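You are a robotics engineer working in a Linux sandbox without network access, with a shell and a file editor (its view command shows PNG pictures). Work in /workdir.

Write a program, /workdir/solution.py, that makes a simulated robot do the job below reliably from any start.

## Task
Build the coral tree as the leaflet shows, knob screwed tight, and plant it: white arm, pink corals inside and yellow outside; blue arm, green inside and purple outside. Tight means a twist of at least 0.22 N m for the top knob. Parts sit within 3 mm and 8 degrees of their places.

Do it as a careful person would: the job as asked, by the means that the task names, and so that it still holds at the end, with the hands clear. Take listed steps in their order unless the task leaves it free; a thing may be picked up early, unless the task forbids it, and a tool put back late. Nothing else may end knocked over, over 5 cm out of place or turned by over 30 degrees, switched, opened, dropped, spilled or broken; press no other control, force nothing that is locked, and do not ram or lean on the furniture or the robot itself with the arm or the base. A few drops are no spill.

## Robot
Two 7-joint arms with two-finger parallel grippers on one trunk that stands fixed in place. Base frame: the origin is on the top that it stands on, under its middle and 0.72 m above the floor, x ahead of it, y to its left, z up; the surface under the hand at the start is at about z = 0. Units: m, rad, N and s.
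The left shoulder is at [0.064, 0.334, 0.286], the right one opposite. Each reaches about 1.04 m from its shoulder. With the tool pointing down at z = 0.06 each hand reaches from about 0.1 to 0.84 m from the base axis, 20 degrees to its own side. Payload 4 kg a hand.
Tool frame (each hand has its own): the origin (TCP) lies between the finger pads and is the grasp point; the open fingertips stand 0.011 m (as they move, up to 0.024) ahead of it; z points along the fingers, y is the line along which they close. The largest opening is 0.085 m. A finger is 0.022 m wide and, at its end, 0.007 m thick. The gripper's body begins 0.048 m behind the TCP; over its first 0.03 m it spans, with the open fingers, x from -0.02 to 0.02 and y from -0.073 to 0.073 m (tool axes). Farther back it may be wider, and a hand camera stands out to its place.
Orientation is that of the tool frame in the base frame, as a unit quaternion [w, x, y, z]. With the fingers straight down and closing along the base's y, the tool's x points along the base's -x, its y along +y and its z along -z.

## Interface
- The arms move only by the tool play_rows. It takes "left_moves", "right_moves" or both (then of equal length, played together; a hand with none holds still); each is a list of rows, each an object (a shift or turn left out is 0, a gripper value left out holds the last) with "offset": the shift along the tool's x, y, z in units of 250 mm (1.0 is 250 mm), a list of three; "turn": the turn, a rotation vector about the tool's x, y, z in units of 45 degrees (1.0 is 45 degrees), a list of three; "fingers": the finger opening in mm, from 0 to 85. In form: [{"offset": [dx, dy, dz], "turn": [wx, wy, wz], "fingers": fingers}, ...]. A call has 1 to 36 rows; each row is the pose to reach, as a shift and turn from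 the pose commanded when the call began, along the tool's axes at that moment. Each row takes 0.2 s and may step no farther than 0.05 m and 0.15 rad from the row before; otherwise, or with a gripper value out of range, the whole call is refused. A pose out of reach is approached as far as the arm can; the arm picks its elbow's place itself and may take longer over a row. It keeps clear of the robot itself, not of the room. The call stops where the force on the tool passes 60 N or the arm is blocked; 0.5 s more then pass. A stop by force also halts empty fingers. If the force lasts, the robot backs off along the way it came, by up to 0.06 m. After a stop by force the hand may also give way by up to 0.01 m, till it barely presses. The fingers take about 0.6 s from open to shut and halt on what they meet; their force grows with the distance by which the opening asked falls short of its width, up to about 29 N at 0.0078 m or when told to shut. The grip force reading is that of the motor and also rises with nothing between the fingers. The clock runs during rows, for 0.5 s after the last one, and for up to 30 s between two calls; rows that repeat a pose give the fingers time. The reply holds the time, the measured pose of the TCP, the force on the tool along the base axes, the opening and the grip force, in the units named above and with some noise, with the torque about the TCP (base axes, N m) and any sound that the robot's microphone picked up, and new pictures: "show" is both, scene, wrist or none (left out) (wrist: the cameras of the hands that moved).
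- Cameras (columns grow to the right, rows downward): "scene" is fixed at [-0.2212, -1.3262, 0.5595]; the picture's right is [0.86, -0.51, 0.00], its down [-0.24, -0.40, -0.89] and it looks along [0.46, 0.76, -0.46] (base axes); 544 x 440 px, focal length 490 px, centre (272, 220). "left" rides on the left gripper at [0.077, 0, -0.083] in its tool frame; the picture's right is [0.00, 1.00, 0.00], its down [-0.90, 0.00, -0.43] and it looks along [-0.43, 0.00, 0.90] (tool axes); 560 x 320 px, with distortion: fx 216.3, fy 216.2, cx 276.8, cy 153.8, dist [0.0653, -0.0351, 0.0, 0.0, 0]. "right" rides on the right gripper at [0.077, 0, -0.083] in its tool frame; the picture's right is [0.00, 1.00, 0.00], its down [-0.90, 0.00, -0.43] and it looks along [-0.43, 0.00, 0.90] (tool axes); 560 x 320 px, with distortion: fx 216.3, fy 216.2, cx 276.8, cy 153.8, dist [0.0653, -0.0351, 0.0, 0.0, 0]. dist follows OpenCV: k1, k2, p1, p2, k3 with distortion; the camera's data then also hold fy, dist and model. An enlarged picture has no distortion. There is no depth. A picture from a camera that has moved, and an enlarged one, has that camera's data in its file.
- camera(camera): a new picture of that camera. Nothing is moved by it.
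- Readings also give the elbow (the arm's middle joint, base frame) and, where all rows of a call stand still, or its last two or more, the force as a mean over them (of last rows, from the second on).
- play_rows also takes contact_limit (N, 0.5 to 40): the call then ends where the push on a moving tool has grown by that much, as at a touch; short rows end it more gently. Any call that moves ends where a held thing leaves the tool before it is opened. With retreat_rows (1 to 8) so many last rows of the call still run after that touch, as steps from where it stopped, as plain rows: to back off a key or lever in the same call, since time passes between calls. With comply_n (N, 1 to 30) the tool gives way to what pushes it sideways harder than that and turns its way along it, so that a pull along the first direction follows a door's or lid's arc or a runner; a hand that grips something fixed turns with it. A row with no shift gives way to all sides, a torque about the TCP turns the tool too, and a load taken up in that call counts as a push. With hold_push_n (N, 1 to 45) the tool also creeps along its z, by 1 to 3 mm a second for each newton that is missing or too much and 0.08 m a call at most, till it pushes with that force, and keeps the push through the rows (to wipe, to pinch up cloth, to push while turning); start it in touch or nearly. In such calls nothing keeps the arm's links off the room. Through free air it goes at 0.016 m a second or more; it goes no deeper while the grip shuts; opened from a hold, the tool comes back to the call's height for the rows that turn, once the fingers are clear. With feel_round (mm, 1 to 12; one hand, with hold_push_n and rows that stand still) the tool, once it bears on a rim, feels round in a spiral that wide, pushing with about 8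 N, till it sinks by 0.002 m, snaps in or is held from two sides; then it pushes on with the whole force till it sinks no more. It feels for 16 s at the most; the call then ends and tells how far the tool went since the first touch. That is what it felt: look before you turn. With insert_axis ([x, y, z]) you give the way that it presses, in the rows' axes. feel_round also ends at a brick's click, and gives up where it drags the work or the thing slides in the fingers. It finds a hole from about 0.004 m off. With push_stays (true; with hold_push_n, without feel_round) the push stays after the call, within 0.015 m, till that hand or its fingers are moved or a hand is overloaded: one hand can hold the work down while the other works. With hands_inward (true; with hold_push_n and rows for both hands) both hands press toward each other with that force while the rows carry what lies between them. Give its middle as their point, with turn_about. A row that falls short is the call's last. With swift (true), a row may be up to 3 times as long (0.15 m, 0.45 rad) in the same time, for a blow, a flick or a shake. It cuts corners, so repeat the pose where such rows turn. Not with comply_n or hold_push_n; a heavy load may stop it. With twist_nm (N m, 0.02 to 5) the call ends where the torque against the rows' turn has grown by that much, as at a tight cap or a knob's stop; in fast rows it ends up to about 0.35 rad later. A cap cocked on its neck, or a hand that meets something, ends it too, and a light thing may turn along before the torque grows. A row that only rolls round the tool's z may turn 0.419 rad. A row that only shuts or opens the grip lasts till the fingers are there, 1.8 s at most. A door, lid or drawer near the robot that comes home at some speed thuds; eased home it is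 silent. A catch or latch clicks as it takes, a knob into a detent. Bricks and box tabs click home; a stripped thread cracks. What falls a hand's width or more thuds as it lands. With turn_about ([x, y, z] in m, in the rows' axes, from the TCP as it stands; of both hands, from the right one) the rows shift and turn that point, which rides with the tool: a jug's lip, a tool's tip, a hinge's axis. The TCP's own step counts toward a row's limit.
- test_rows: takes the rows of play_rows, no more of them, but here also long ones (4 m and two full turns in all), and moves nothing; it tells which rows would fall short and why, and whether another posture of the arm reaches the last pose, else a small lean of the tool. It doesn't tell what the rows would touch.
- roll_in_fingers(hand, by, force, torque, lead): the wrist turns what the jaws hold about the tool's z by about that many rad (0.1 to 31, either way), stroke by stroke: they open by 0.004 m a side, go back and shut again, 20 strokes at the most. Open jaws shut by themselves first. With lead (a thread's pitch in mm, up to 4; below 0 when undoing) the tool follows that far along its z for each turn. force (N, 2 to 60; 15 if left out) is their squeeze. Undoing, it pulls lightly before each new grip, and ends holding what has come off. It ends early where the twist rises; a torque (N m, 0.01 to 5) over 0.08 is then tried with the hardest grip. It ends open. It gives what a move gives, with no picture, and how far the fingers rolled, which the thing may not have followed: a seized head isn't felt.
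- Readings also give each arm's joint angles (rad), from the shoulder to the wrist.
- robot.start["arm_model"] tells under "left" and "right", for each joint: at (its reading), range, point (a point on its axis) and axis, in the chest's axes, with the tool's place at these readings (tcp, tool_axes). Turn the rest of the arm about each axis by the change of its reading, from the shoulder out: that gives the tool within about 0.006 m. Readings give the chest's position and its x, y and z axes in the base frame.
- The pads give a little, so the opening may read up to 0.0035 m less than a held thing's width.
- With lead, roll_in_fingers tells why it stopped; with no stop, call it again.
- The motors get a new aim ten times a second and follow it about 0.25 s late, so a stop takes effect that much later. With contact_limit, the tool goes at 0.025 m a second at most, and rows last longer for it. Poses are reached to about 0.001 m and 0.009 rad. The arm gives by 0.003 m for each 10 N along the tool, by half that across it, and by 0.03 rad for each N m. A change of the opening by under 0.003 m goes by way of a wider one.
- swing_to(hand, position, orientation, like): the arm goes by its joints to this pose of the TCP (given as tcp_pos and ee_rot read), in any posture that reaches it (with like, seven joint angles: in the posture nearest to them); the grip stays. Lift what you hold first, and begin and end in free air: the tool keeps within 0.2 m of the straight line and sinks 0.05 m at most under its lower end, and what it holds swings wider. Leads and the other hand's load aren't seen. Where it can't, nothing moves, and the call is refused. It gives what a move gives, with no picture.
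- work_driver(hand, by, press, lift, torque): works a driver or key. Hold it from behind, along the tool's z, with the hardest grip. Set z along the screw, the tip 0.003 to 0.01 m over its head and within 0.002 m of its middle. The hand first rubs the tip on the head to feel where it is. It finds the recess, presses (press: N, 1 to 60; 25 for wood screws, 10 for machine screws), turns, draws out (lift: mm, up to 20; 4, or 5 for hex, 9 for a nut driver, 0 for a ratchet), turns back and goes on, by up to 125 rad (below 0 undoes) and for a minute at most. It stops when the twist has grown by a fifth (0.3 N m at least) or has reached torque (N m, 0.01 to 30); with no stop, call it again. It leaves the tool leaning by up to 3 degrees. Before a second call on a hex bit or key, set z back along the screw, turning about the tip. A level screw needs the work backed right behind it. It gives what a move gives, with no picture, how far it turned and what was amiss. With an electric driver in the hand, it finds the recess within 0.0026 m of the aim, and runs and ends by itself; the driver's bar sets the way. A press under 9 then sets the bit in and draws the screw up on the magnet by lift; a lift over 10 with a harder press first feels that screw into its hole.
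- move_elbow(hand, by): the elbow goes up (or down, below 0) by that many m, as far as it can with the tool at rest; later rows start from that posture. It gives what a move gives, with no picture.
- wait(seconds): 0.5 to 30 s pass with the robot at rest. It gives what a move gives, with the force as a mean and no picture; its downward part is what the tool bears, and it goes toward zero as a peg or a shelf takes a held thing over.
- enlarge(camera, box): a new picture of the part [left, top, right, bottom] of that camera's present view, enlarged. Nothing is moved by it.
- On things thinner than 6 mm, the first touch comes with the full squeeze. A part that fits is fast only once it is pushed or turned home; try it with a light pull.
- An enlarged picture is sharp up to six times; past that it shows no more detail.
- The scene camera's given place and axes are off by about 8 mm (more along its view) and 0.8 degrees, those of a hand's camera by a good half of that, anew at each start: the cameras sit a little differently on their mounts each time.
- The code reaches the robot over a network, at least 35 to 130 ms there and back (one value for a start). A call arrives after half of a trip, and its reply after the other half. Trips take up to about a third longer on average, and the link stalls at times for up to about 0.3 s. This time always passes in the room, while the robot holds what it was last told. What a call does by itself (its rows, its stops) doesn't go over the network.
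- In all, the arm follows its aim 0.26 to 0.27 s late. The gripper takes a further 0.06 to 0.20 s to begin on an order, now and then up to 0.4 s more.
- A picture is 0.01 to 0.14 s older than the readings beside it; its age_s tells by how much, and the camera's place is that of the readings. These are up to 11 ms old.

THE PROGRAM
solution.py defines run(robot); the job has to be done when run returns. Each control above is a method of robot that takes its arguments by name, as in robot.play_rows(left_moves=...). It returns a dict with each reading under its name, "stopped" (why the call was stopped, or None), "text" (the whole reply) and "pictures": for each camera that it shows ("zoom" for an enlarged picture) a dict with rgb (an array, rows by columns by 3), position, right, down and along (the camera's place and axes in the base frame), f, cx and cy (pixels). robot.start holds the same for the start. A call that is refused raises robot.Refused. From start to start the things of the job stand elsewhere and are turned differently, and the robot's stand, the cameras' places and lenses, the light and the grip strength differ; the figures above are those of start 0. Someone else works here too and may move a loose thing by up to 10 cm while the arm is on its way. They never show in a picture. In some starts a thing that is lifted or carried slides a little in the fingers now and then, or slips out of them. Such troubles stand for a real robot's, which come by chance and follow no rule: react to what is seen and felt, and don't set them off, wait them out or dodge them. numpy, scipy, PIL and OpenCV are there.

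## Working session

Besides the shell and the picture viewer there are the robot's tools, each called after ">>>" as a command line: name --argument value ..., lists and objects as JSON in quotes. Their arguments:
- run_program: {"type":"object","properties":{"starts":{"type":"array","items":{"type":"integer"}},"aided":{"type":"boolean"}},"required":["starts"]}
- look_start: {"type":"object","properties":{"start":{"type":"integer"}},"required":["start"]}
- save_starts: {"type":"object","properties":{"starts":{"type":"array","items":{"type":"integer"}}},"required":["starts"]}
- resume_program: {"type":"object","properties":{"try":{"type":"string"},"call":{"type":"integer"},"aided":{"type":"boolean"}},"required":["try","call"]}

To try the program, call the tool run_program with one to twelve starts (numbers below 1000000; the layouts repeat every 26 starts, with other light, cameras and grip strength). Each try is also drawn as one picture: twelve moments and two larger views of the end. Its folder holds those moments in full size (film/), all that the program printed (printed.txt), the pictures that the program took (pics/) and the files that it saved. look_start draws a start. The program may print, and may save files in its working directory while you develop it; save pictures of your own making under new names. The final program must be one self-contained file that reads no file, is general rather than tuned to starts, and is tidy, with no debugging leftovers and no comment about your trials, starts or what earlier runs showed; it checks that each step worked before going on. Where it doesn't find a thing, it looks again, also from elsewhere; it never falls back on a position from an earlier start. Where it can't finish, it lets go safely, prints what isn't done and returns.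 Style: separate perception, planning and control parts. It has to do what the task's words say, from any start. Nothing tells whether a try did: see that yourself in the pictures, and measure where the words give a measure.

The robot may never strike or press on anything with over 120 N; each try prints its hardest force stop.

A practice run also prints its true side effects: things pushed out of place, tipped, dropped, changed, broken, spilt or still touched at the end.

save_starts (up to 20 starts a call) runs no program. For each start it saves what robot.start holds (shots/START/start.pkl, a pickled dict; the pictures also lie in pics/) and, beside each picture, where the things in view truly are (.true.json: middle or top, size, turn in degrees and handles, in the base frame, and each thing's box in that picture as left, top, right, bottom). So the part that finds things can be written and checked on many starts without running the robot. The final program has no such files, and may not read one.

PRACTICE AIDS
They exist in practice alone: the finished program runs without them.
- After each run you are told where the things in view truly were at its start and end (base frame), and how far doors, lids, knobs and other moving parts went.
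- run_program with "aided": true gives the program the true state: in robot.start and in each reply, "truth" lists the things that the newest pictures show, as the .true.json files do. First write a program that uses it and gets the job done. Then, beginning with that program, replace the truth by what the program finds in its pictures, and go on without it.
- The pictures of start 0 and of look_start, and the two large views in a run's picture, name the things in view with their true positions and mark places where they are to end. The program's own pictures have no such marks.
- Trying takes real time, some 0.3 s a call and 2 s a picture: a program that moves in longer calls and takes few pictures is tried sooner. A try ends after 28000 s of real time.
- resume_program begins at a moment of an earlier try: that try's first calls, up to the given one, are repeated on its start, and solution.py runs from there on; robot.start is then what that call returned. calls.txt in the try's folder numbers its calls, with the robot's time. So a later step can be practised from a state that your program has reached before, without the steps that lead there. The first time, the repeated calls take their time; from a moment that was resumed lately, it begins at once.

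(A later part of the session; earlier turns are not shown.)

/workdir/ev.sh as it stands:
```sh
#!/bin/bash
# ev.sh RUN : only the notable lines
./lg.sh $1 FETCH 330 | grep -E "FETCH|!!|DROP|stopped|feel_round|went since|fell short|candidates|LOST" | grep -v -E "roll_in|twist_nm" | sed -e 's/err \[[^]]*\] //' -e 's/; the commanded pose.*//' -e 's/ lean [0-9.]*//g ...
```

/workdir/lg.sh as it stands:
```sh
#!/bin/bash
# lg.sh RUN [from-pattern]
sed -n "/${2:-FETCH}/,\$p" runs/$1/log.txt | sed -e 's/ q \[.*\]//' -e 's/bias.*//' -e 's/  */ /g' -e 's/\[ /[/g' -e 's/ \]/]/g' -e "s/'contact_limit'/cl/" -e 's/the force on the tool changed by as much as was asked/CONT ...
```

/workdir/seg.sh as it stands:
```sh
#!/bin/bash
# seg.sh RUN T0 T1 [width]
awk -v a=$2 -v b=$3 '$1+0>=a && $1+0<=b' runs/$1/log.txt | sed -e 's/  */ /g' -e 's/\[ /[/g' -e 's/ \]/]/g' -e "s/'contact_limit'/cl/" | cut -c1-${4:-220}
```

```bash
cd /workdir && cat src/7_job.py
```

```text
class Pilot:
    """Brings one arm at a time through free air to where it is needed; the other one waits out of the way."""

    def __init__(self, planner):
        self.planner = planner

    def travel(self, arm, goal):
        for other in self.planner.arms:
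            if other is not arm:
                self.park(other)
        arm.is_parked = False
        self.follow_route(arm, goal)

    def park(self, arm):
        if not arm.is_parked:
            self.follow_route(arm, self.planner.parking_pose(arm))
            arm.is_parked = True

    def follow_route(self, arm, goal):
        for floor in (0.25, 0.4) if self.planner.scene.lost() else (0.0, 0.2, 0.3, 0.4):
            route = self.planner.route(arm, goal, floor)
            if route is None:
                break
            up, postures, down = route
            for pose in up[1:]:
                arm.go(pose)
            if all(arm.swing_in_stages(arm.joints, posture) for posture in postures):
                for pose in down[1:]:
                    arm.go(pose)
                return
        raise Mishap("there is no clear way for the arm")


# ======================================================================================
# The job
# ======================================================================================

OTHERS = (WEIGHT, LONG_COLLAR, SHORT_COLLAR)
SLANT = 42 * DEGREE     # of a view that is to show heights, or what lies under the tree


class Lookout:
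    """Takes the cameras to where they can tell the scene what it lacks."""

    def __init__(self, planner, pilot):
        self.planner, self.pilot, self.scene, self.arms = planner, pilot, planner.scene, planner.arms

    def look_at(self, arm, point, away, radius, facing=None, slant=0.0):
        """A view from above of what lies within that radius of the point."""
        pose, _ = self.planner.viewpoint(arm, point, away, facing, slant)
        if pose is None:
            raise Mishap("there is no place to look from")
        self.pilot.travel(arm, pose)
        if arm.camera.gains is None:
            arm.photograph().balance()
        return arm.photograph(point + ring(radius, 0))

    def glance(self, point, away, radius, facing=None, slant=0.0):
        """Like look_at with the handier arm; gives a list, which is empty if no camera can get there."""
        costs = {arm: self.planner.viewpoint(arm, point, away, facing, slant)[1] + 2 * arm.price for arm in self.arms}
        for arm in sorted(costs, key=costs.get):
            if costs[arm] < math.inf:
                with suppress(Mishap):
                    self.calibrate(arm)
                    return [self.look_at(arm, point, away, radius, facing, slant)]
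        return []

    def inspect(self, point, radius, slant=0.0):
        """Close views, if it can be done with the hand turned both ways, so that errors cancel."""
        for away in (0.25, 0.45):
            for view in self.glance(point, away, radius, None, slant):
                return [view] + self.glance(point, away, radius, math.atan2(view.tool[1, 0], view.tool[0, 0]), slant)
        return []

    def calibrate(self, arm):
        """Calibrates the arm's camera, if that is still to be done, on the things that the other one has measured."""
        if arm.camera.is_calibrated:
            return
        near, far = sorted((thing.middle for thing in self.scene.things if thing.kind in (STAND, TRAY)),
                           key=lambda point: abs(point - arm.kinematics.shoulder)[1])
        shots = ((near, 0.26, 0.13, np.pi / 2), (near, 0.45, 0.3, np.pi), (near, 0.26, 0.13, -np.pi / 2),
                 ((near + far) / 2, 0.42, 0.3, 0), (far, 0.36, 0.16, None))
        views = [self.look_at(arm, point, away, radius, facing) for point, away, radius, facing in shots
                 if self.planner.viewpoint(arm, point, away, facing)[0] is not None]
        arm.camera.is_calibrated = self.scene.calibrate(views, is_first=False)

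    def find_stand(self, arm):
        """Looks along the table till the stand shows plainly. Gives the wide views of its surroundings."""
        for y in (-0.3, 0.1, -0.7, 0.4):
            views = [self.look_at(arm, np.array([0.26, y, 0]), 0.48, 0.35, 0)]
            glimpse = self.scene.plainest(views, STAND)
            if glimpse and glimpse.quality > 0.42:
                views += [self.look_at(arm, glimpse.pose[:3, 3] + aside * Y, 0.47, 0.26, np.pi) for aside in (-0.28, 0, 0.28)]
                seen = self.scene.plainest(views, STAND)
                if seen.quality > 0.56:
                    self.scene.things.append(Thing(STAND, seen.pose))
                    return views
        raise Mishap("the stand is not to be seen")

    def survey(self):
        """Finds the leaflet and all things of the kit, and calibrates the cameras while the parts lie open."""
        scene, arm = self.scene, self.arms[0]
        for each in self.arms:
            each.move(shift(z=UNKNOWN_HEIGHT + 0.08 - each.pose[2, 3]) @ each.pose)
        views = self.find_stand(arm)
        stand = scene.all(STAND)[0]
        scene.calibrate(views)
        scene.note_leaflet(views)
        scene.fence()
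        views += [self.look_at(arm, stand.middle + 0.08 * Z, 0.23, 0.115, facing) for facing in (np.pi / 2, -np.pi / 2)]
        scene.calibrate(views)
        scene.note_leaflet(views[:-2])
        scene.discover(views[:-2], LANDMARKS)
        arm.camera.is_calibrated = scene.calibrate(views)
        scene.fence()
        scene.discover(views, OTHERS)
        for kind in LANDMARKS + OTHERS:
            while kind in scene.missing():
                scene.things.append(Thing(kind, self.hunt(kind, stand.middle, views)))
                scene.fence()
        views += self.review(scene.all(TRAY)[0])
        self.find_lost()
        scene.read_tray(views)
        with suppress(Mishap):
            self.calibrate(self.arms[1])

    def hunt(self, kind, around, views=(), is_anywhere=False):
        """The pose of a thing of this kind: looks in those views, around the point, and then all over the table."""
        ys = np.arange(-0.5, 0.6, 0.25) + self.scene.all(STAND)[0].middle[1]
        places = [(np.array([x, y, 0]), facing, 0.0) for y in ys for x, facing in ((0.12, 0), (0.38, np.pi))]
        places += [(around * (1, 1, 0), None, 0.0)] + [(around * (1, 1, 0), facing, SLANT) for facing in (1.5, -1.5)]
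        places.sort(key=lambda place: np.linalg.norm(place[0] - around) + 0.2 * place[2])
        tried = []
        for views in itertools.chain([views], (self.glance(point, 0.45, 0.24, *how) for point, *how in places)):
            for seen in self.scene.candidates(views, kind, is_anywhere)[:2]:
                middle = apply(seen.pose, kind.middle)
                if seen.quality > 0.3 and all(np.linalg.norm(middle - other) > 0.02 for other in tried):
                    tried.append(middle)
                    close = self.inspect(middle + Z * kind.corners[:, 2].max() / 2, kind.radius + 0.05)
                    for again in self.scene.candidates(close, kind, is_anywhere)[:1]:
                        if again.quality > (0.42 if seen.quality > 0.55 else 0.55):
                            return again.pose
        raise Mishap(f"the {kind.name} is not to be found")

    def trace(self, thing):
        """The pose of a lost thing. A part that was last above its seat has most likely slid down to it."""
        kind = thing.kind
        for base, place, _ in self.scene.seats(kind):
            seat = base.pose @ place
            *aside, above = (thing.pose - seat)[:3, 3]
            if math.hypot(*aside) < 0.01 and not kind.peg:
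                views = self.inspect(thing.middle - Z * above / 2, max(above, kind.radius) + 0.04, SLANT)
                seen = views and self.scene.sight_above(views, kind, seat, max(above, 0.001))
                if seen and seen.quality > 0.5:
                    return seen.pose
        return self.hunt(kind, thing.middle, is_anywhere=True)

    def find_lost(self):
        for thing in self.scene.lost():
            self.scene.settle(thing, self.trace(thing))

    def review(self, thing):
        """Looks from above whether the thing and those round it are where they should be. Gives the views."""
        top = np.r_[thing.root.middle[:2], max(solid.high[2] for solid in thing.root.solids)]
        views = self.inspect(top, 0.13)
        self.scene.review(views)
        return views


class Job:
    def __init__(self, robot):
        self.arms = [Arm(robot, side) for side in ("right", "left")]
        self.scene = Scene(TRUNK + [arm.kinematics.column for arm in self.arms])
        self.planner = Planner(self.scene, self.arms)
        self.pilot = Pilot(self.planner)
        self.lookout = Lookout(self.planner, self.pilot)
        self.is_tight = False

    def fetch(self, plan):
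        """Takes the thing and lifts it."""
        arm, thing, grip, scene = plan.arm, plan.thing, plan.grip, self.scene
        self.lookout.calibrate(arm)
        arm.set_fingers(plan.pick.opening)
        self.pilot.travel(arm, plan.pick.hover)
        views = [arm.photograph()]
        is_there = not scene.lacks(views, thing) if thing.kind.peg else scene.update(views, thing)
        pick = is_there and self.planner.adjusted_pick(plan)
        if not pick:
            raise Mishap(f"the {thing.kind.name} is not where it was")
        if pick.opening != plan.pick.opening:
            arm.set_fingers(pick.opening)
        arm.go(pick.hover)
        try:
            if arm.move(pick.grasp, CAREFUL, contact_limit=5):
                raise Mishap(f"the hand met something on its way to the {thing.kind.name}")
            if not (thing.kind.peg or scene.is_at_hand(arm.photograph(), thing)):
                raise Mishap(f"the {thing.kind.name} is not between the fingers")
            arm.set_fingers(0.0)
            if not grip.least_width < arm.opening < grip.width + 0.0035:
                raise Mishap(f"the fingers did not close on the {thing.kind.name}")
        except Mishap:
            arm.set_fingers(pick.opening)
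            arm.move(pick.hover, 0.1)
            raise
        in_hand = inverse(arm.pose) @ thing.pose
        arm.load, arm.grip, arm.in_hand = thing, grip, in_hand if grip.is_rough else between_pads(thing.kind, in_hand)
        thing.state, thing.base = "held", None
        arm.go(shift(z=0.02) @ pick.grasp, 0.05)
        arm.go(pick.hover)

    def check_aim(self, arm, seat):
        """Looks from above the seat at the load and the seat. Gives whether the seat is where it should be."""
        kind, view = arm.load.kind, arm.photograph()
        if kind in ARMS:
            seen = locate_held(view, kind, arm.in_hand)
            if seen.quality < 0.4:
                raise Mishap(f"the {kind.name} has shifted in the fingers")
            arm.in_hand = inverse(view.tool) @ seen.pose
        if seat.base is None:
            return True
        if kind.peg:
            return self.scene.update_by_hole(view, seat.base, seat.place)
        off = self.scene.follow(view, seat.base)
        if off is not None:
            arm.bias[:3] -= off * min(1.0, np.linalg.norm(off) / 0.0015)    # a small shift is mostly noise
        return off is not None

    def deliver(self, arm, seat, turned):
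        """Brings the arm's load into the seat and lets go of it there."""
        thing = arm.load

        def goal():
            return seat.pose @ turned @ inverse(arm.in_hand)

        for is_last in (seat.base is None, True):
            self.pilot.travel(arm, above_seat(goal(), seat))
            if self.check_aim(arm, seat) or is_last:
                arm.go(above_seat(goal(), seat))
                is_in, has_felt = arm.insert(goal(), seat.depth)
                if is_in:
                    break
                arm.rise(above_seat(goal(), seat)[2, 3] - arm.pose[2, 3])
            if is_last:
                raise Mishap(f"the {thing.kind.name} does not go into its place")
            self.lookout.review(seat.base)
            self.lookout.find_lost()
        thing.pose, thing.base, arm.load = seat.pose @ turned, seat.base, None
        thing.state = "loose" if seat.base is None or seat.base.kind is TRAY else "fitted"
        opening = arm.opening + RELEASE
        if thing.kind is KNOB and seat.base:
            self.is_tight = arm.screw_tight(1.5 * TIGHT)
        arm.set_fingers(opening)
        arm.rise(max(seat.depth + 0.035, 0.08))
        if seat.base and has_felt:
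            self.lookout.review(seat.base)
        if arm.grip.is_rough or thing.is_toppled or not thing.stands:
            thing.lose()

    def set_aside(self, arm):
        """Puts down whatever the arm holds, at a free place if that can be done."""
        for seat in self.planner.free_places(arm.load, {}) if arm.load else ():
            turned = self.planner.put(arm, seat)
            if turned is not None:
                with suppress(Mishap):
                    self.deliver(arm, seat, turned)
                break
        if arm.load:
            with suppress(Mishap):
                arm.put_down()

    def attempt(self, step):
        """Makes one transfer toward the step. After a mishap it frees the hand and looks how things stand."""
        self.lookout.find_lost()
        if step not in self.planner.open_steps():
            return
        plan = self.planner.plan(step)
        if not plan:
            for thing in self.scene.all(step.kind, "loose"):
                thing.lose()
            raise Mishap(f"no hand can bring the {step.kind.name} to its place")
        touched = [plan.thing]
        try:
            self.fetch(plan)
            touched.insert(0, plan.seat.base)
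            self.deliver(plan.arm, plan.seat, plan.turned)
        except Mishap:
            self.planner.failed.append(plan)
            self.set_aside(plan.arm)
            for thing in touched:
                if thing and thing.stands:
                    self.lookout.review(thing)
            raise

    def carry_out(self, step):
        """Does one step of the leaflet."""
        troubles = []
        for _ in range(12):
            try:
                self.attempt(step)
            except Mishap as mishap:
                troubles.append(str(mishap))
                if troubles.count(str(mishap)) > 4:
                    raise
                print(f"Trying again, as {mishap}.")
            if step not in self.planner.open_steps():
                return
        raise Mishap(f"the {step.kind.name} did not reach its place in many attempts")

    def build(self):
        self.lookout.survey()
        stand, tray = self.scene.all(STAND) + self.scene.all(TRAY)
        for _ in range(3):
            for step in self.planner.open_steps():
                self.carry_out(step)
                if step.kind is KNOB:
                    self.lookout.review(stand)
                    self.lookout.review(tray)
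            self.lookout.review(stand)
            if not self.planner.open_steps():
                break

    def finish(self):
        """Takes the hands clear and tells what is left undone."""
        for arm in self.arms:
            with suppress(Mishap, arm.robot.Refused):
                self.set_aside(arm)
                self.pilot.park(arm)
        left = [step.kind.name for step in self.planner.open_steps()] + ["tightening the knob"] * (not self.is_tight)
        print("Not done: " + ", ".join(left) + "." if left else "The coral tree is built, tight and planted.")


def run(robot):
    job = Job(robot)
    try:
        job.build()
    except Exception as reason:
        print(f"Giving up, as {reason}.")
    job.finish()
```

```bash
cd /workdir && ./ev.sh 032_start260 | head -40; cat runs/032_start260/printed.txt | tail; ls runs/032_start260 runs/032_start260/film
```

```text
 155.5 FETCH ballast weight right tilt -12 off 0 gap 11 from [394.5 -310.2 0.] yaw 5.4 to [289.8 -591.4 12.] yaw -180.0
 205.4 FETCH ballast weight right tilt -30 off 6 gap 7 from [161. -365.3 0.] yaw -13.8 to [480. -229.1 0.] yaw 105.0
 234.3 text: ['stopped (right hand): the held thing left the tool
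 234.3 LOST ballast weight
 235.5 DROP #94 r [472.4 -236.5 124.1] yaw 101.6 F [-0.2 -0.1 -0.7] M [-0.01 0.01 -0.01] op 60.4 None
 235.5 !! swing Mishap('the ballast weight has slipped out of the fingers')
 235.5 !! deliver Mishap('the ballast weight has slipped out of the fingers')
 235.5 candidates ballast weight 0.0s []
 245.7 candidates ballast weight 2.4s [(0.89, '[381.9 -338.8 0.] yaw 68.7'), (0.49, '[388.9 -323.2 0.] yaw -112.8'), (0.34, '[309.4 -576.6 28.] yaw 178.7'), (0.29, '[350.9 -228.6 24.] yaw -13.3')]
 271.4 candidates ballast weight 6.7s [(0.65, '[382.7 -338.2 0.] yaw 68.7')]
 271.4 FETCH ballast weight left tilt -22 off 0 gap 11 from [382.7 -338.2 0.] yaw 68.7 to [289.8 -447.7 12.] yaw -0.0
 310.2 !! refused: it found no way there; nothing moved
 310.2 !! refused: it found no way there; nothing moved
 319.3 !! refused: it found no way there; nothing moved
 340.1 FETCH long collar right tilt -48 off -12 gap 11 from [104.6 -746.4 0.] yaw 25.4 to [289.8 -519.5 12.] yaw 90.0
 394.8 FETCH white arm right tilt -22 off 50 gap 11 from [247.3 -916.1 0.] yaw 174.4 to [289.9 -519.6 62.] yaw -89.9
 443.2 FETCH long collar right tilt -48 off -12 gap 11 from [160. -673.8 0.] yaw -7.1 to [289.9 -519.6 74.] yaw 90.1
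 482.4 FETCH blue arm right tilt -12 off -33 gap 11 from [272.5 -824.2 0.] yaw 0.7 to [289.9 -519.6 124.] yaw -179.9
 502.6 text: ['stopped (right hand): the held thing left the tool
 502.6 LOST blue arm
 503.9 DROP #222 r [311. -745.8 176.9] yaw -130.1 F [0. -0.5 0.4] M [0. -0.01 0.] op 48.7 None
 503.9 !! swing Mishap('the blue arm has slipped out of the fingers')
 503.9 !! deliver Mishap('the blue arm has slipped out of the fingers')
 525.9 candidates blue arm 0.0s []
 529.5 candidates blue arm 0.9s []
 533.0 candidates blue arm 1.0s [(0.42, '[308.1 -770. 0.] yaw 28.8')]
 555.7 candidates blue arm 2.2s [(0.35, '[310.2 -774.2 0.] yaw 30.6')]
 570.0 candidates blue arm 1.0s []
 582.0 candidates blue arm 0.9s []
 590.1 candidates blue arm 0.9s []
 600.8 candidates blue arm 1.1s []
 607.2 candidates blue arm 0.6s []
 620.6 candidates blue arm 1.0s [(0.46, '[307.5 -769.1 0.] yaw 30.7')]
 632.8 candidates blue arm 0.3s []
 640.0 candidates blue arm 0.6s []
 651.3 candidates blue arm 0.4s []
 664.7 candidates blue arm 0.3s []
 677.2 candidates blue arm 0.4s []
 677.2 candidates blue arm 0.0s []
 685.9 candidates blue arm 0.8s []
Trying again, as the ballast weight has slipped out of the fingers.
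Trying again, as the blue arm has slipped out of the fingers.
Trying again, as the blue arm is not to be found.
Trying again, as the blue arm is not to be found.
Trying again, as the blue arm is not to be found.
Trying again, as the blue arm is not to be found.
Giving up, as the blue arm is not to be found.
Not done: blue arm, short collar, number tag, top knob, pink coral, pink coral, yellow coral, yellow coral, green coral, green coral, purple coral, purple coral, tightening the knob.
sim 1312 s, real 1792 s, 495 calls, 114 pictures
runs/032_start260:
calls.txt
film
film.png
log.pkl
log.txt
pics
printed.txt
solution.py

runs/032_start260/film:
00_0s.png
01_51s.png
02_109s.png
03_170s.png
04_237s.png
05_304s.png
06_429s.png
07_532s.png
08_755s.png
09_1050s.png
10_1163s.png
11_1312s.png
```

```bash
cd /workdir && ./ev.sh 032_start276 | head -20; echo; ./ev.sh 032_start278 | head -20; python t56.py 032 | tail -30
```

```text
 158.5 FETCH ballast weight right tilt -12 off 0 gap 11 from [402.5 -340.5 0.] yaw 171.7 to [290. -592.5 12.] yaw 179.9
 207.2 FETCH ballast weight right tilt -30 off -6 gap 11 from [168.7 -364.8 0.] yaw -170.0 to [120. -625.3 0.] yaw 90.0
 251.4 FETCH ballast weight right tilt -0 off -0 gap 11 from [120. -625.3 0.] yaw 90.0 to [290.1 -448.7 12.] yaw 180.0
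 284.5 play 6 {cl: 8} #124 r [290. -449.2 37.6] yaw 90.2 F [-0.1 0.2 -3.4] M [-0.02 0.06 -0.01] op 59.8 stopped in row 6 (right hand): CONTACT
 288.5 FETCH long collar right tilt -48 off 12 gap 11 from [275.4 -692.8 0.] yaw 21.0 to [290.2 -520.2 12.] yaw 0.0
 327.4 play 6 {cl: 8} #147 r [302.7 -520.4 62.4] yaw 0.2 F [0.5 0.3 1.5] M [0.01 -0.12 -0.03] op 29.9 stopped in row 6 (right hand): CONTACT
 332.3 FETCH top knob right tilt -22 off 3 gap 11 from [275.9 -368.6 0.] yaw 13.9 to [380. -325.3 0.] yaw 45.0
 392.4 FETCH white arm right tilt -22 off 50 gap 11 from [339.8 -886.8 0.] yaw 172.3 to [290.2 -520.2 62.] yaw -90.0
 438.6 FETCH long collar right tilt -48 off -12 gap 11 from [187. -726.8 0.] yaw 78.5 to [290.2 -520.2 74.] yaw 90.0
 463.3 play 19 {cl: 8} #212 r [291. -532.6 232.6] yaw -90.0 F [0.3 -1.4 0.7] M [-0.02 0. -0.01] op 29.8 stopped in row 8 (right hand): CONTACT
 469.9 text: ['the right tool went since the first touch: [0.0009, -0.0033, -0.0187]']
 469.9 play 2 {'feel_round': 4} #213 r [291.6 -536.1 213.9] yaw -90.4 F [0.6 1.7 1.4] M [-0.08 -0.03 0.02] op 29.8 stopped in row 2 (right hand): it sank and bears again, or is held from two sides
 471.2 play 5 {cl: 8} #214 r [291.5 -536.2 213.4] yaw -90.4 F [0.4 0.9 -0.7] M [-0.15 -0.01 0.] op 29.8 stopped in row 3 (right hand): CONTACT
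 486.1 text: ['the right tool went since the first touch: [-0.0004, 0.001, -0.0536]']
 488.2 play 2 {'feel_round': 4} #216 r [291.5 -535.3 159.1] yaw -87.5 F [-1.3 0.4 1.] M [-0.09 0.1 -0.11] op 29.8 the arm fell short
 490.2 play 6 {cl: 8} #217 r [290.6 -535.2 138.1] yaw -89.2 F [-0.8 -0.3 -0.4] M [0.03 -0.02 -0.04] op 29.8 stopped in row 6 (right hand): CONTACT
 507.2 text: ['the right tool went since the first touch: [0.0, -0.0001, -0.0001]']
 507.2 play 2 {'feel_round': 4} #218 r [291.3 -535.4 137.9] yaw -90.0 F [-0.5 -5.8 7.3] M [0.04 0.04 0.06] op 29.8 
 523.8 play 15 {cl: 8} #227 r [290.7 -533. 137.9] yaw -89.5 F [-0.2 0.3 1.1] M [0. 0. -0.01] op 29.8 stopped in row 15 (right hand): CONTACT
 541.1 text: ['the right tool went since the first touch: [-0.0004, -0.0001, -0.0001]']

 156.7 FETCH ballast weight right tilt -22 off 0 gap 11 from [425.6 -303.2 0.] yaw -12.7 to [289.7 -592.3 12.] yaw 180.0
 204.5 FETCH ballast weight right tilt -45 off 16 gap 8 from [177.4 -319. 0.] yaw 10.9 to [100. -797. 0.] yaw 180.0
 258.1 play 10 {cl: 8} #98 r [82.6 -788.5 70.4] yaw 153.7 F [-0.3 -0.1 -4.1] M [0.05 0.05 0.01] op 48.1 stopped in row 6 (right hand): CONTACT
 260.4 !! deliver Mishap('the ballast weight does not go into its place')
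 265.2 play 10 {cl: 8} #105 r [83.1 -788.1 70.2] yaw 153.7 F [-0.2 1.2 -4.2] M [0.01 0.11 0.] op 48.1 stopped in row 6 (right hand): CONTACT
 267.5 !! deliver Mishap('the ballast weight does not go into its place')
 269.3 play 13 {cl: 3} #108 r [83. -788.4 70.] yaw 153.8 F [-1.5 0. -3.8] M [0.01 0.08 0.01] op 48.1 stopped in row 6 (right hand): CONTACT
 269.3 LOST ballast weight
 274.2 candidates ballast weight 0.0s []
 283.8 candidates ballast weight 2.3s [(0.96, '[85. -790. 0.] yaw 153.7'), (0.48, '[99.6 -797.3 0.] yaw 152.9'), (0.26, '[306.1 -615.9 28.] yaw 0.2')]
 305.5 candidates ballast weight 7.2s [(0.69, '[85.2 -789.9 0.] yaw 153.5')]
 305.5 FETCH ballast weight right tilt -0 off 0 gap 11 from [85.2 -789.9 0.] yaw 153.5 to [400. -377. 0.] yaw -120.0
 351.3 FETCH ballast weight left tilt -22 off -0 gap 11 from [400. -377. 0.] yaw -120.0 to [289.8 -448.3 12.] yaw 179.9
 381.5 !! refused: it found no way there; nothing moved
 381.5 !! refused: it found no way there; nothing moved
 390.6 !! refused: it found no way there; nothing moved
 407.0 play 6 {cl: 8} #172 l [290.7 -443.9 43.6] yaw 89.9 F [0.3 0.6 -4.] M [0.02 -0.08 -0.01] op 60.0 stopped in row 6 (left hand): CONTACT
 411.2 FETCH long collar right tilt -48 off -12 gap 11 from [169.4 -722.4 0.] yaw 64.1 to [290.2 -519.9 12.] yaw 89.9
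 464.9 FETCH white arm right tilt -22 off -50 gap 11 from [306.2 -935. 0.] yaw -1.5 to [290.1 -520.7 62.] yaw 90.0
 505.6 FETCH long collar right tilt -48 off -12 gap 11 from [163.1 -603.9 0.] yaw 62.2 to [290.1 -520.7 74.] yaw 90.0
('arm', 'left') 1 tool mean [0.52 0.7 ] sd [0. 0.] world [-0.53  0.7 ] felt 0
('arm', 'right') 14 tool mean [0.41 0.2 ] sd [0.55 0.5 ] world [ 0.32 -0.09] felt 0
('collar', 'left') 3 tool mean [0.06 0.38] sd [0.6  0.27] world [0.02 0.38] felt 0
('collar', 'right') 22 tool mean [ 0.38 -0.11] sd [0.62 0.51] world [ 0.19 -0.54] felt 2
('coral', 'left') 10 tool mean [0.88 0.5 ] sd [0.77 0.86] world [ 0.67 -0.06] felt 1
('coral', 'right') 47 tool mean [0.16 0.08] sd [0.47 0.48] world [-0.    0.02] felt 2
('knob', 'left') 1 tool mean [2.35 0.23] sd [0. 0.] world [2.33 0.39] felt 0
('knob', 'right') 6 tool mean [ 0.57 -0.15] sd [0.41 0.11] world [-0.42 -0.03] felt 0
('tag', 'left') 1 tool mean [0.82 0.44] sd [0. 0.] world [-0.68  0.64] felt 0
('tag', 'right') 6 tool mean [ 0.53 -0.16] sd [0.33 0.32] world [ 0.01 -0.03] felt 0
('weight', 'left') 8 tool mean [ 1.17 -0.05] sd [1.17 0.88] world [0.43 1.32] felt 0
('weight', 'right') 8 tool mean [0.7  0.09] sd [0.48 0.24] world [ 0.06 -0.17] felt 0
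032_start259 -22 0.98 0.4 [0.78 1.95] [1.82 0.77] 0.58 []
032_start260 -22 0.97 0.38 [0.3  0.87] [0.81 0.3 ] 0.58 []
032_start267 -22 0.97 0.39 [-0.62  2.77] [ 2.57 -0.63] 0.58 []
032_start268 -12 0.9 0.38 [ 1.05 -0.19] [ 0.19 -1.05] 1.72 []
032_start273 38 0.97 0.31 [0.97 0.21] [-0.17 -0.97] 1.11 []
032_start274 -12 0.89 0.36 [-0.11  0.23] [-0.22  0.11] 0.57 []
032_start274 -22 0.98 0.37 [-0.58  3.32] [ 3.08 -0.6 ] 1.92 []
032_start278 -22 0.96 0.38 [1.64 1.41] [1.31 1.64] 0.59 []

('arm', 'right') 032_start274 -12 0.96 0.3 [ 1.92 -1.24] [1.89 1.23] 1.72 []
('collar', 'right') 032_start276 -48 0.86 0.31 [ 0.51 -0.65] [ 0.43 -0.51] 1.58 ['[0.0009, -0.0033, -0.0187]', '[-0.0004, 0.001, -0.0536]', '[0.0, -0.0001, -0.0001]', '[-0.0004, -0.0001, -0.0001]']
('collar', 'right') 032_start276 -48 0.84 0.31 [ 0.3  -3.35] [ 2.22 -0.29] 1.57 ['[-0.0004, -0.0001, -0.0001]']
('collar', 'right') 032_start278 -48 0.97 0.32 [-0.47 -2.57] [1.73 0.47] 1.57 []
('knob', 'left') 032_start268 -0 0.87 0.69 [2.33 0.39] [2.35 0.23] 1.84 []
```

```bash
cd /workdir && ./seg.sh 032_start276 438 660 230 | grep -v -E "swing|wait" | head -70
```

```text
 438.6 play 6 #195 r [289.4 -569.7 253.7] yaw -90.0 lean 155.4 err [-0.9 0.6 1.8] F [0.3 0.1 0.4] M [0.02 -0.01 -0.01] op 48.6 q [-1. 0.38 0.03 1.67 -0.23 1.48 -0.48] 
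 438.6 FETCH long collar right tilt -48 off -12 gap 11 cost 1.36 (pick 0.05) from [187. -726.8 0.] yaw 78.5 lean 0.0 to [290.2 -520.2 74.] yaw 90.0 lean 0.0
 440.1 play 1 #196 r [289.4 -569.7 253.4] yaw -90.0 lean 155.3 err [-0.9 0.6 1.5] F [-0.1 0.2 0.9] M [-0.03 0. -0.01] op 52.5 q [-1. 0.38 0.02 1.67 -0.23 1.48 -0.48] 
 444.1 pic 33 attempt/_fetch/fetch bias [0.37 -0.38 0.1 -0.76 0.03 -1.51]
 444.1 seen long collar sight1 q 0.92 sight 1.00 col 0.90 d [0.14 0.11 0.] tool [-0.09 -0.12 0.1] rot [0.21 -0. 0.18]
 445.3 play 2 #200 r [184.9 -738.5 125.5] yaw -102.0 lean 131.9 err [0.3 0.3 -0.5] F [-0.4 0.6 -0.2] M [0.01 0.02 -0.01] op 52.5 q [-1.44 1.06 0.03 1.04 -0.27 1.85 -0.28] 
 449.3 play 17 {cl: 5} #201 r [185.1 -738.4 45.1] yaw -102.0 lean 131.9 err [0.5 0.4 -0.9] F [-0.3 0.5 0.7] M [0.01 0.03 0.01] op 52.5 q [-1.43 1.19 0.04 1.04 -0.27 1.73 -0.24] 
 450.4 pic 34 attempt/_fetch/fetch bias [0.48 -0.38 0.09 -0.82 -0.05 -1.6]
 450.4 seen long collar is_at_hand q 0.66 sight 0.94 col 0.33 d [-0.42 2.27 0.] tool [-1.42 0.88 1.59] rot [-4.18 0.02 -3.75]
 451.8 play 1 #204 r [185.1 -738.5 45.5] yaw -102.0 lean 131.9 err [0.4 0.3 -0.5] F [-0.6 0.1 1.3] M [0.02 0. 0.] op 29.8 q [-1.43 1.19 0.04 1.04 -0.27 1.73 -0.24] 
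 453.3 play 4 #205 r [186.4 -739. 66.7] yaw -102.1 lean 131.9 err [1.8 -0.2 0.7] F [-0.8 -1.1 -0.4] M [0. 0.03 0.01] op 29.8 q [-1.43 1.15 0.04 1.04 -0.27 1.76 -0.25] 
 454.5 play 3 #206 r [184.8 -737.2 126.2] yaw -102.0 lean 131.9 err [0.2 1.6 0.2] F [-0.4 0. 0.4] M [0. -0.02 0.] op 29.8 q [-1.44 1.06 0.02 1.04 -0.26 1.84 -0.28] 
 458.2 pic 35 attempt/deliver/check_aim bias [0.76 -0.13 0.38 -1.61 0.1 -2.12]
 458.2 seen stand sight1 q 0.86 sight 0.31 col 0.97 d [0.51 -0.65 0.] tool [0.43 -0.51 -0.49] rot [-0.13 0. -0.12]
 459.4 play 2 #210 r [290.8 -532.3 265.8] yaw -90.1 lean 131.7 err [0.4 0.2 0.3] F [0. 0.6 0.2] M [-0.04 -0.03 0.01] op 29.8 q [-1.07 0.57 0.02 1.57 -0.37 1.77 -0.41] 
 461.0 play 5 {cl: 8} #211 r [290.6 -532.7 242.3] yaw -90.1 lean 131.9 err [0.2 -0.2 -0.2] F [0.2 -0.5 -0.8] M [-0.08 -0.01 -0.03] op 29.8 q [-1.07 0.6 0.02 1.6 -0.36 1.72 -0.38] 
 463.3 play 19 {cl: 8} #212 r [291. -532.6 232.6] yaw -90.0 lean 131.7 err [0.6 -0.1 0.] F [0.3 -1.4 0.7] M [-0.02 0. -0.01] op 29.8 q [-1.07 0.61 0.02 1.61 -0.36 1.69 -0.37] stopped in row 8 (right hand): the force on the tool ch
 469.9 text: ['the right tool went since the first touch: [0.0009, -0.0033, -0.0187]']
 469.9 play 2 {'hold_push_n': 8, 'feel_round': 4, 'insert_axis': [np.float64(0.7454442505209229), np.float64(9.953489649326321e-05), np.float64(0.6665679814605657)]} #213 r [291.6 -536.1 213.9] yaw -90.4 lean 132.7 err [0. 0. 0.] 
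 471.2 play 5 {cl: 8} #214 r [291.5 -536.2 213.4] yaw -90.4 lean 132.5 err [-0.1 -0.1 0.1] F [0.4 0.9 -0.7] M [-0.15 -0.01 0.] op 29.8 q [-1.06 0.64 0.03 1.62 -0.36 1.65 -0.36] stopped in row 3 (right hand): the force on the tool 
 486.1 text: ['the right tool went since the first touch: [-0.0004, 0.001, -0.0536]']
 488.2 play 2 {'hold_push_n': 8, 'feel_round': 4, 'insert_axis': [np.float64(0.7362579004631535), np.float64(-0.0092064760622639), np.float64(0.6766384151111314)]} #216 r [291.5 -535.3 159.1] yaw -87.5 lean 132.1 err [0. 0. 0.] F 
 490.2 play 6 {cl: 8} #217 r [290.6 -535.2 138.1] yaw -89.2 lean 131.9 err [-0.9 0.1 -0.1] F [-0.8 -0.3 -0.4] M [0.03 -0.02 -0.04] op 29.8 q [-1.05 0.78 0.04 1.67 -0.36 1.49 -0.28] stopped in row 6 (right hand): the force on the t
 507.2 text: ['the right tool went since the first touch: [0.0, -0.0001, -0.0001]']
 507.2 play 2 {'hold_push_n': 8, 'feel_round': 4, 'insert_axis': [np.float64(0.7446527615256731), np.float64(-0.004621021787051294), np.float64(0.6674360725266749)]} #218 r [291.3 -535.4 137.9] yaw -90.0 lean 132.0 err [-0.2 -0.1 
 508.5 play 3 #219 r [290.7 -534.2 154.] yaw -89.1 lean 132.0 err [-0.6 1.2 -3.9] F [0.4 -4.8 -1.5] M [-0.1 -0.02 0.07] op 29.8 q [-1.04 0.74 0.05 1.67 -0.37 1.52 -0.28] 
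 510.1 play 5 #220 r [290.1 -532.3 262.4] yaw -89.2 lean 131.7 err [-1.2 3.1 -3.1] F [-1.5 0.3 -0.8] M [-0.03 -0.03 -0.01] op 29.8 q [-1.04 0.57 0.07 1.57 -0.37 1.78 -0.37] 
 510.1 reviewed [('stand', '[290.4 -520.4 0.] yaw 90.1'), ('blue arm', '[211.1 -797.5 0.] yaw 176.6'), ('white arm', '[290.4 -520.4 62.] yaw -89.9'), ('tray', '[273.2 -186.1 0.] yaw 173.5')]
 512.7 pic 36 attempt/deliver/check_aim bias [0.42 -0.43 0.18 -1.13 1.15 -0.32]
 512.7 seen stand sight1 q 0.84 sight 0.31 col 0.92 d [0.3 -3.35 0.] tool [2.22 -0.29 -2.5] rot [-1.1 0. -0.97]
 513.9 play 2 #224 r [290.8 -534.1 265.3] yaw -90.0 lean 131.6 err [0.2 -0.6 -0.2] F [0. -0.3 0.5] M [0.01 0.02 0.01] op 29.8 q [-1.07 0.58 0.03 1.56 -0.37 1.78 -0.4] 
 515.5 play 5 {cl: 8} #225 r [289.9 -533.3 242.6] yaw -89.4 lean 131.6 err [-0.7 0.2 0.1] F [-0.3 -0.8 -0.7] M [-0.01 0. 0.01] op 29.8 q [-1.06 0.61 0.03 1.59 -0.36 1.73 -0.37] 
 520.0 play 19 {cl: 8} #226 r [290.5 -533.3 203.5] yaw -89.3 lean 131.5 err [-0.1 0.2 -1.] F [0.3 2.5 1.4] M [0.07 0.01 0.] op 29.8 q [-1.06 0.67 0.03 1.63 -0.36 1.64 -0.34] 
 523.8 play 15 {cl: 8} #227 r [290.7 -533. 137.9] yaw -89.5 lean 131.7 err [0.1 0.5 0.] F [-0.2 0.3 1.1] M [0. 0. -0.01] op 29.8 q [-1.06 0.78 0.04 1.68 -0.37 1.49 -0.28] stopped in row 15 (right hand): the force on the tool chang
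 541.1 text: ['the right tool went since the first touch: [-0.0004, -0.0001, -0.0001]']
 541.1 play 2 {'hold_push_n': 8, 'feel_round': 4, 'insert_axis': [np.float64(0.7451150684567919), np.float64(0.0011632390098694104), np.float64(0.6669349264195487)]} #228 r [290.6 -533.2 137.8] yaw -89.9 lean 132.3 err [0. 0.3 -0.
 542.5 play 4 #229 r [289.7 -532. 154.9] yaw -89.9 lean 132.3 err [-0.9 1.2 -2.9] F [1.7 -3.8 -0.7] M [-0.13 -0.05 -0.04] op 29.8 q [-1.05 0.73 0.06 1.69 -0.38 1.51 -0.28] 
 544.2 play 5 #230 r [290.2 -528.3 262.9] yaw -89.4 lean 132.2 err [-0.4 4.9 -2.6] F [0.1 0.1 -0.3] M [0. 0.02 0.04] op 29.8 q [-1.03 0.56 0.07 1.58 -0.38 1.77 -0.38] 
 544.2 !! deliver Mishap('the long collar does not go into its place')
 545.6 play 2 #231 r [289.4 -525.1 299.8] yaw -89.4 lean 132.2 err [-0.8 3.2 -3.1] F [0.6 0. -0.7] M [0. 0.04 0.01] op 29.8 q [-1.03 0.51 0.07 1.54 -0.38 1.86 -0.41] 
 549.4 pic 37 set_aside/deliver/check_aim bias [0.33 -0.61 0.23 -0.92 -0.23 -1.4]
 550.6 play 2 #235 r [148.6 -633.3 105.1] yaw -45.4 lean 131.7 err [0.1 0.4 -0.4] F [0.3 0. 0.8] M [0.02 -0.03 -0.02] op 29.8 q [-1.06 0.89 0.03 1.55 0.21 1.52 0.2] 
 553.4 play 10 {cl: 8} #236 r [147.7 -634.6 63.8] yaw -45.1 lean 131.7 err [-0.8 -0.9 0.] F [0.1 0.1 1.1] M [0. 0. 0.01] op 29.8 q [-1.06 0.97 0.03 1.55 0.2 1.45 0.19] stopped in row 10 (right hand): the force on the tool changed 
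 554.9 play 4 #237 r [148.8 -633.7 83.4] yaw -45.3 lean 131.8 err [0.3 0. -0.4] F [-1. 0.4 -0.2] M [0.02 0.01 0.01] op 29.8 q [-1.06 0.93 0.03 1.55 0.2 1.48 0.2] 
 555.9 play 2 #238 r [148.3 -633.3 105.1] yaw -45.3 lean 131.8 err [-0.2 0.4 -0.4] F [-0.1 0.5 0.] M [-0.05 0.04 0.01] op 29.8 q [-1.06 0.89 0.04 1.55 0.2 1.52 0.21] 
 555.9 !! deliver Mishap('the long collar does not go into its place')
 558.6 play 12 {cl: 3} #239 r [148. -633.5 63.8] yaw -45.3 lean 131.8 err [-0.4 -0.1 0.] F [0.4 -0.4 1.] M [0.01 0.01 0.] op 29.8 q [-1.06 0.97 0.04 1.55 0.2 1.44 0.2] stopped in row 10 (right hand): the force on the tool changed 
 558.6 LOST long collar
 559.6 play 1 #240 r [148. -633.5 63.7] yaw -45.3 lean 131.8 err [-0.4 -0.1 -0.1] F [-0.3 -0.1 0.] M [0.04 0. 0.03] op 41.8 q [-1.06 0.97 0.04 1.55 0.2 1.44 0.2] 
 561.1 play 4 #241 r [148. -633.3 84.9] yaw -45.3 lean 131.8 err [-0.4 0.1 1.1] F [-0.6 0.4 -0.2] M [0.01 0.01 0.] op 41.8 q [-1.05 0.93 0.04 1.55 0.2 1.48 0.2] 
 562.5 play 4 #242 r [147.6 -633.4 145.2] yaw -45.3 lean 131.8 err [-0.8 0. 1.4] F [0.6 0.6 -0.3] M [-0.01 0.01 -0.01] op 41.8 q [-1.05 0.82 0.05 1.54 0.2 1.6 0.23] 
 564.5 play 5 #243 r [148.1 -633.4 265.3] yaw -45.2 lean 131.9 err [0.5 -0. 0.1] F [-1. -1.1 -1.3] M [0.04 0. -0.02] op 41.8 q [-1.04 0.64 0.06 1.43 0.21 1.88 0.3] 
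 573.2 pic 38 eview/inspect/glance/look_at bias [0.2 -0.44 0.74 -0.76 2.03 -0.85]
 587.4 pic 39 eview/inspect/glance/look_at bias [0.16 0.01 0.07 -1.09 1.5 -0.86]
 587.4 seen stand sight2 q 0.96 sight 0.79 col 0.91 d [-0.23 -1.57 0.] tool [-1.42 -0.24 -0.66] rot [-0.26 0. 0.56]
 587.4 seen number tag sight1 q 0.93 sight 1.00 col 1.00 d [0.13 0.38 0.] tool [-0.34 -0.13 -0.16] rot [-0.35 0. 0.75]
 587.4 seen top knob sight1 q 0.85 sight 1.00 col 0.75 d [1.14 -0.47 0.] tool [-0.43 1.14 -0.2] rot [0. 0. 0.]
 587.4 seen short collar sight1 q 0.92 sight 1.00 col 0.94 d [0.22 0.1 0.] tool [-0.09 -0.22 -0.04] rot [0.54 -0. -1.14]
 587.4 reviewed [('stand', '[290.2 -523. 0.] yaw 89.9'), ('blue arm', '[211.1 -797.5 0.] yaw 176.6'), ('white arm', '[290.2 -523. 62.] yaw -89.8'), ('tray', '[273.2 -186.1 0.] yaw 173.5')]
 587.4 candidates long collar 0.0s []
 591.4 pic 40 unt/<genexpr>/glance/look_at bias [0.35 -0.16 0.44 -2.56 -0.16 -0.68]
 591.4 candidates long collar 3.6s [(0.92, '[138.9 -625. 0.] yaw 45.0'), (0.34, '[280.7 -623.3 89.] yaw -89.5 '), (0.25, '[377.2 -1023.2 15.] yaw -56.3 ')]
 599.1 play 4 #254 r [169.2 -606.6 191.7] yaw -149.9 lean 155.2 err [0.1 1. -0.8] F [0.3 -0.1 0.5] M [0. -0.01 0.02] op 41.8 q [-0.74 0.21 0.04 2.16 0.5 0.96 -2.17] 
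 600.3 pic 41 hunt/inspect/glance/look_at bias [0.51 -0.1 0.35 0.42 2.38 -2.57]
 601.8 play 3 #257 r [169.6 -605.6 271.3] yaw -150.0 lean 155.3 err [0.3 1. -0.7] F [0.2 -0.4 0.5] M [0.01 -0.01 0.02] op 41.8 q [-0.73 0.07 0.04 2.01 0.44 1.22 -2.03] 
 616.8 play 4 #259 r [109. -642.7 192.] yaw 30.1 lean 155.1 err [0.3 -0.3 -0.5] F [-0.5 1.1 0.1] M [-0.02 -0.05 0.02] op 41.8 q [-1.73 0.36 0.02 1.93 -0.36 1.17 2.48] 
 617.9 pic 42 hunt/inspect/glance/look_at bias [-0.24 -0.53 0.16 -1.67 1.46 -0.79]
 617.9 candidates long collar 4.9s [(0.93, '[139.2 -624.9 0.] yaw 45.0'), (0.55, '[143.1 -809.2 27.] yaw -3.1 '), (0.35, '[122.5 -807.9 27.] yaw -3.2 ')]
 617.9 FETCH long collar right tilt -48 off 0 gap 11 cost 1.25 (pick 0.00) from [139.2 -624.9 0.] yaw 135.0 lean 0.0 to [290.2 -523. 74.] yaw 179.9 lean 0.0
 624.0 play 1 #262 r [108.3 -643.2 192.1] yaw 30.3 lean 155.1 err [0.3 -0.4 -0.3] F [0.2 1. -0.3] M [-0.02 0.05 -0.03] op 52.0 q [-1.73 0.36 0.02 1.93 -0.36 1.17 2.47] 
```

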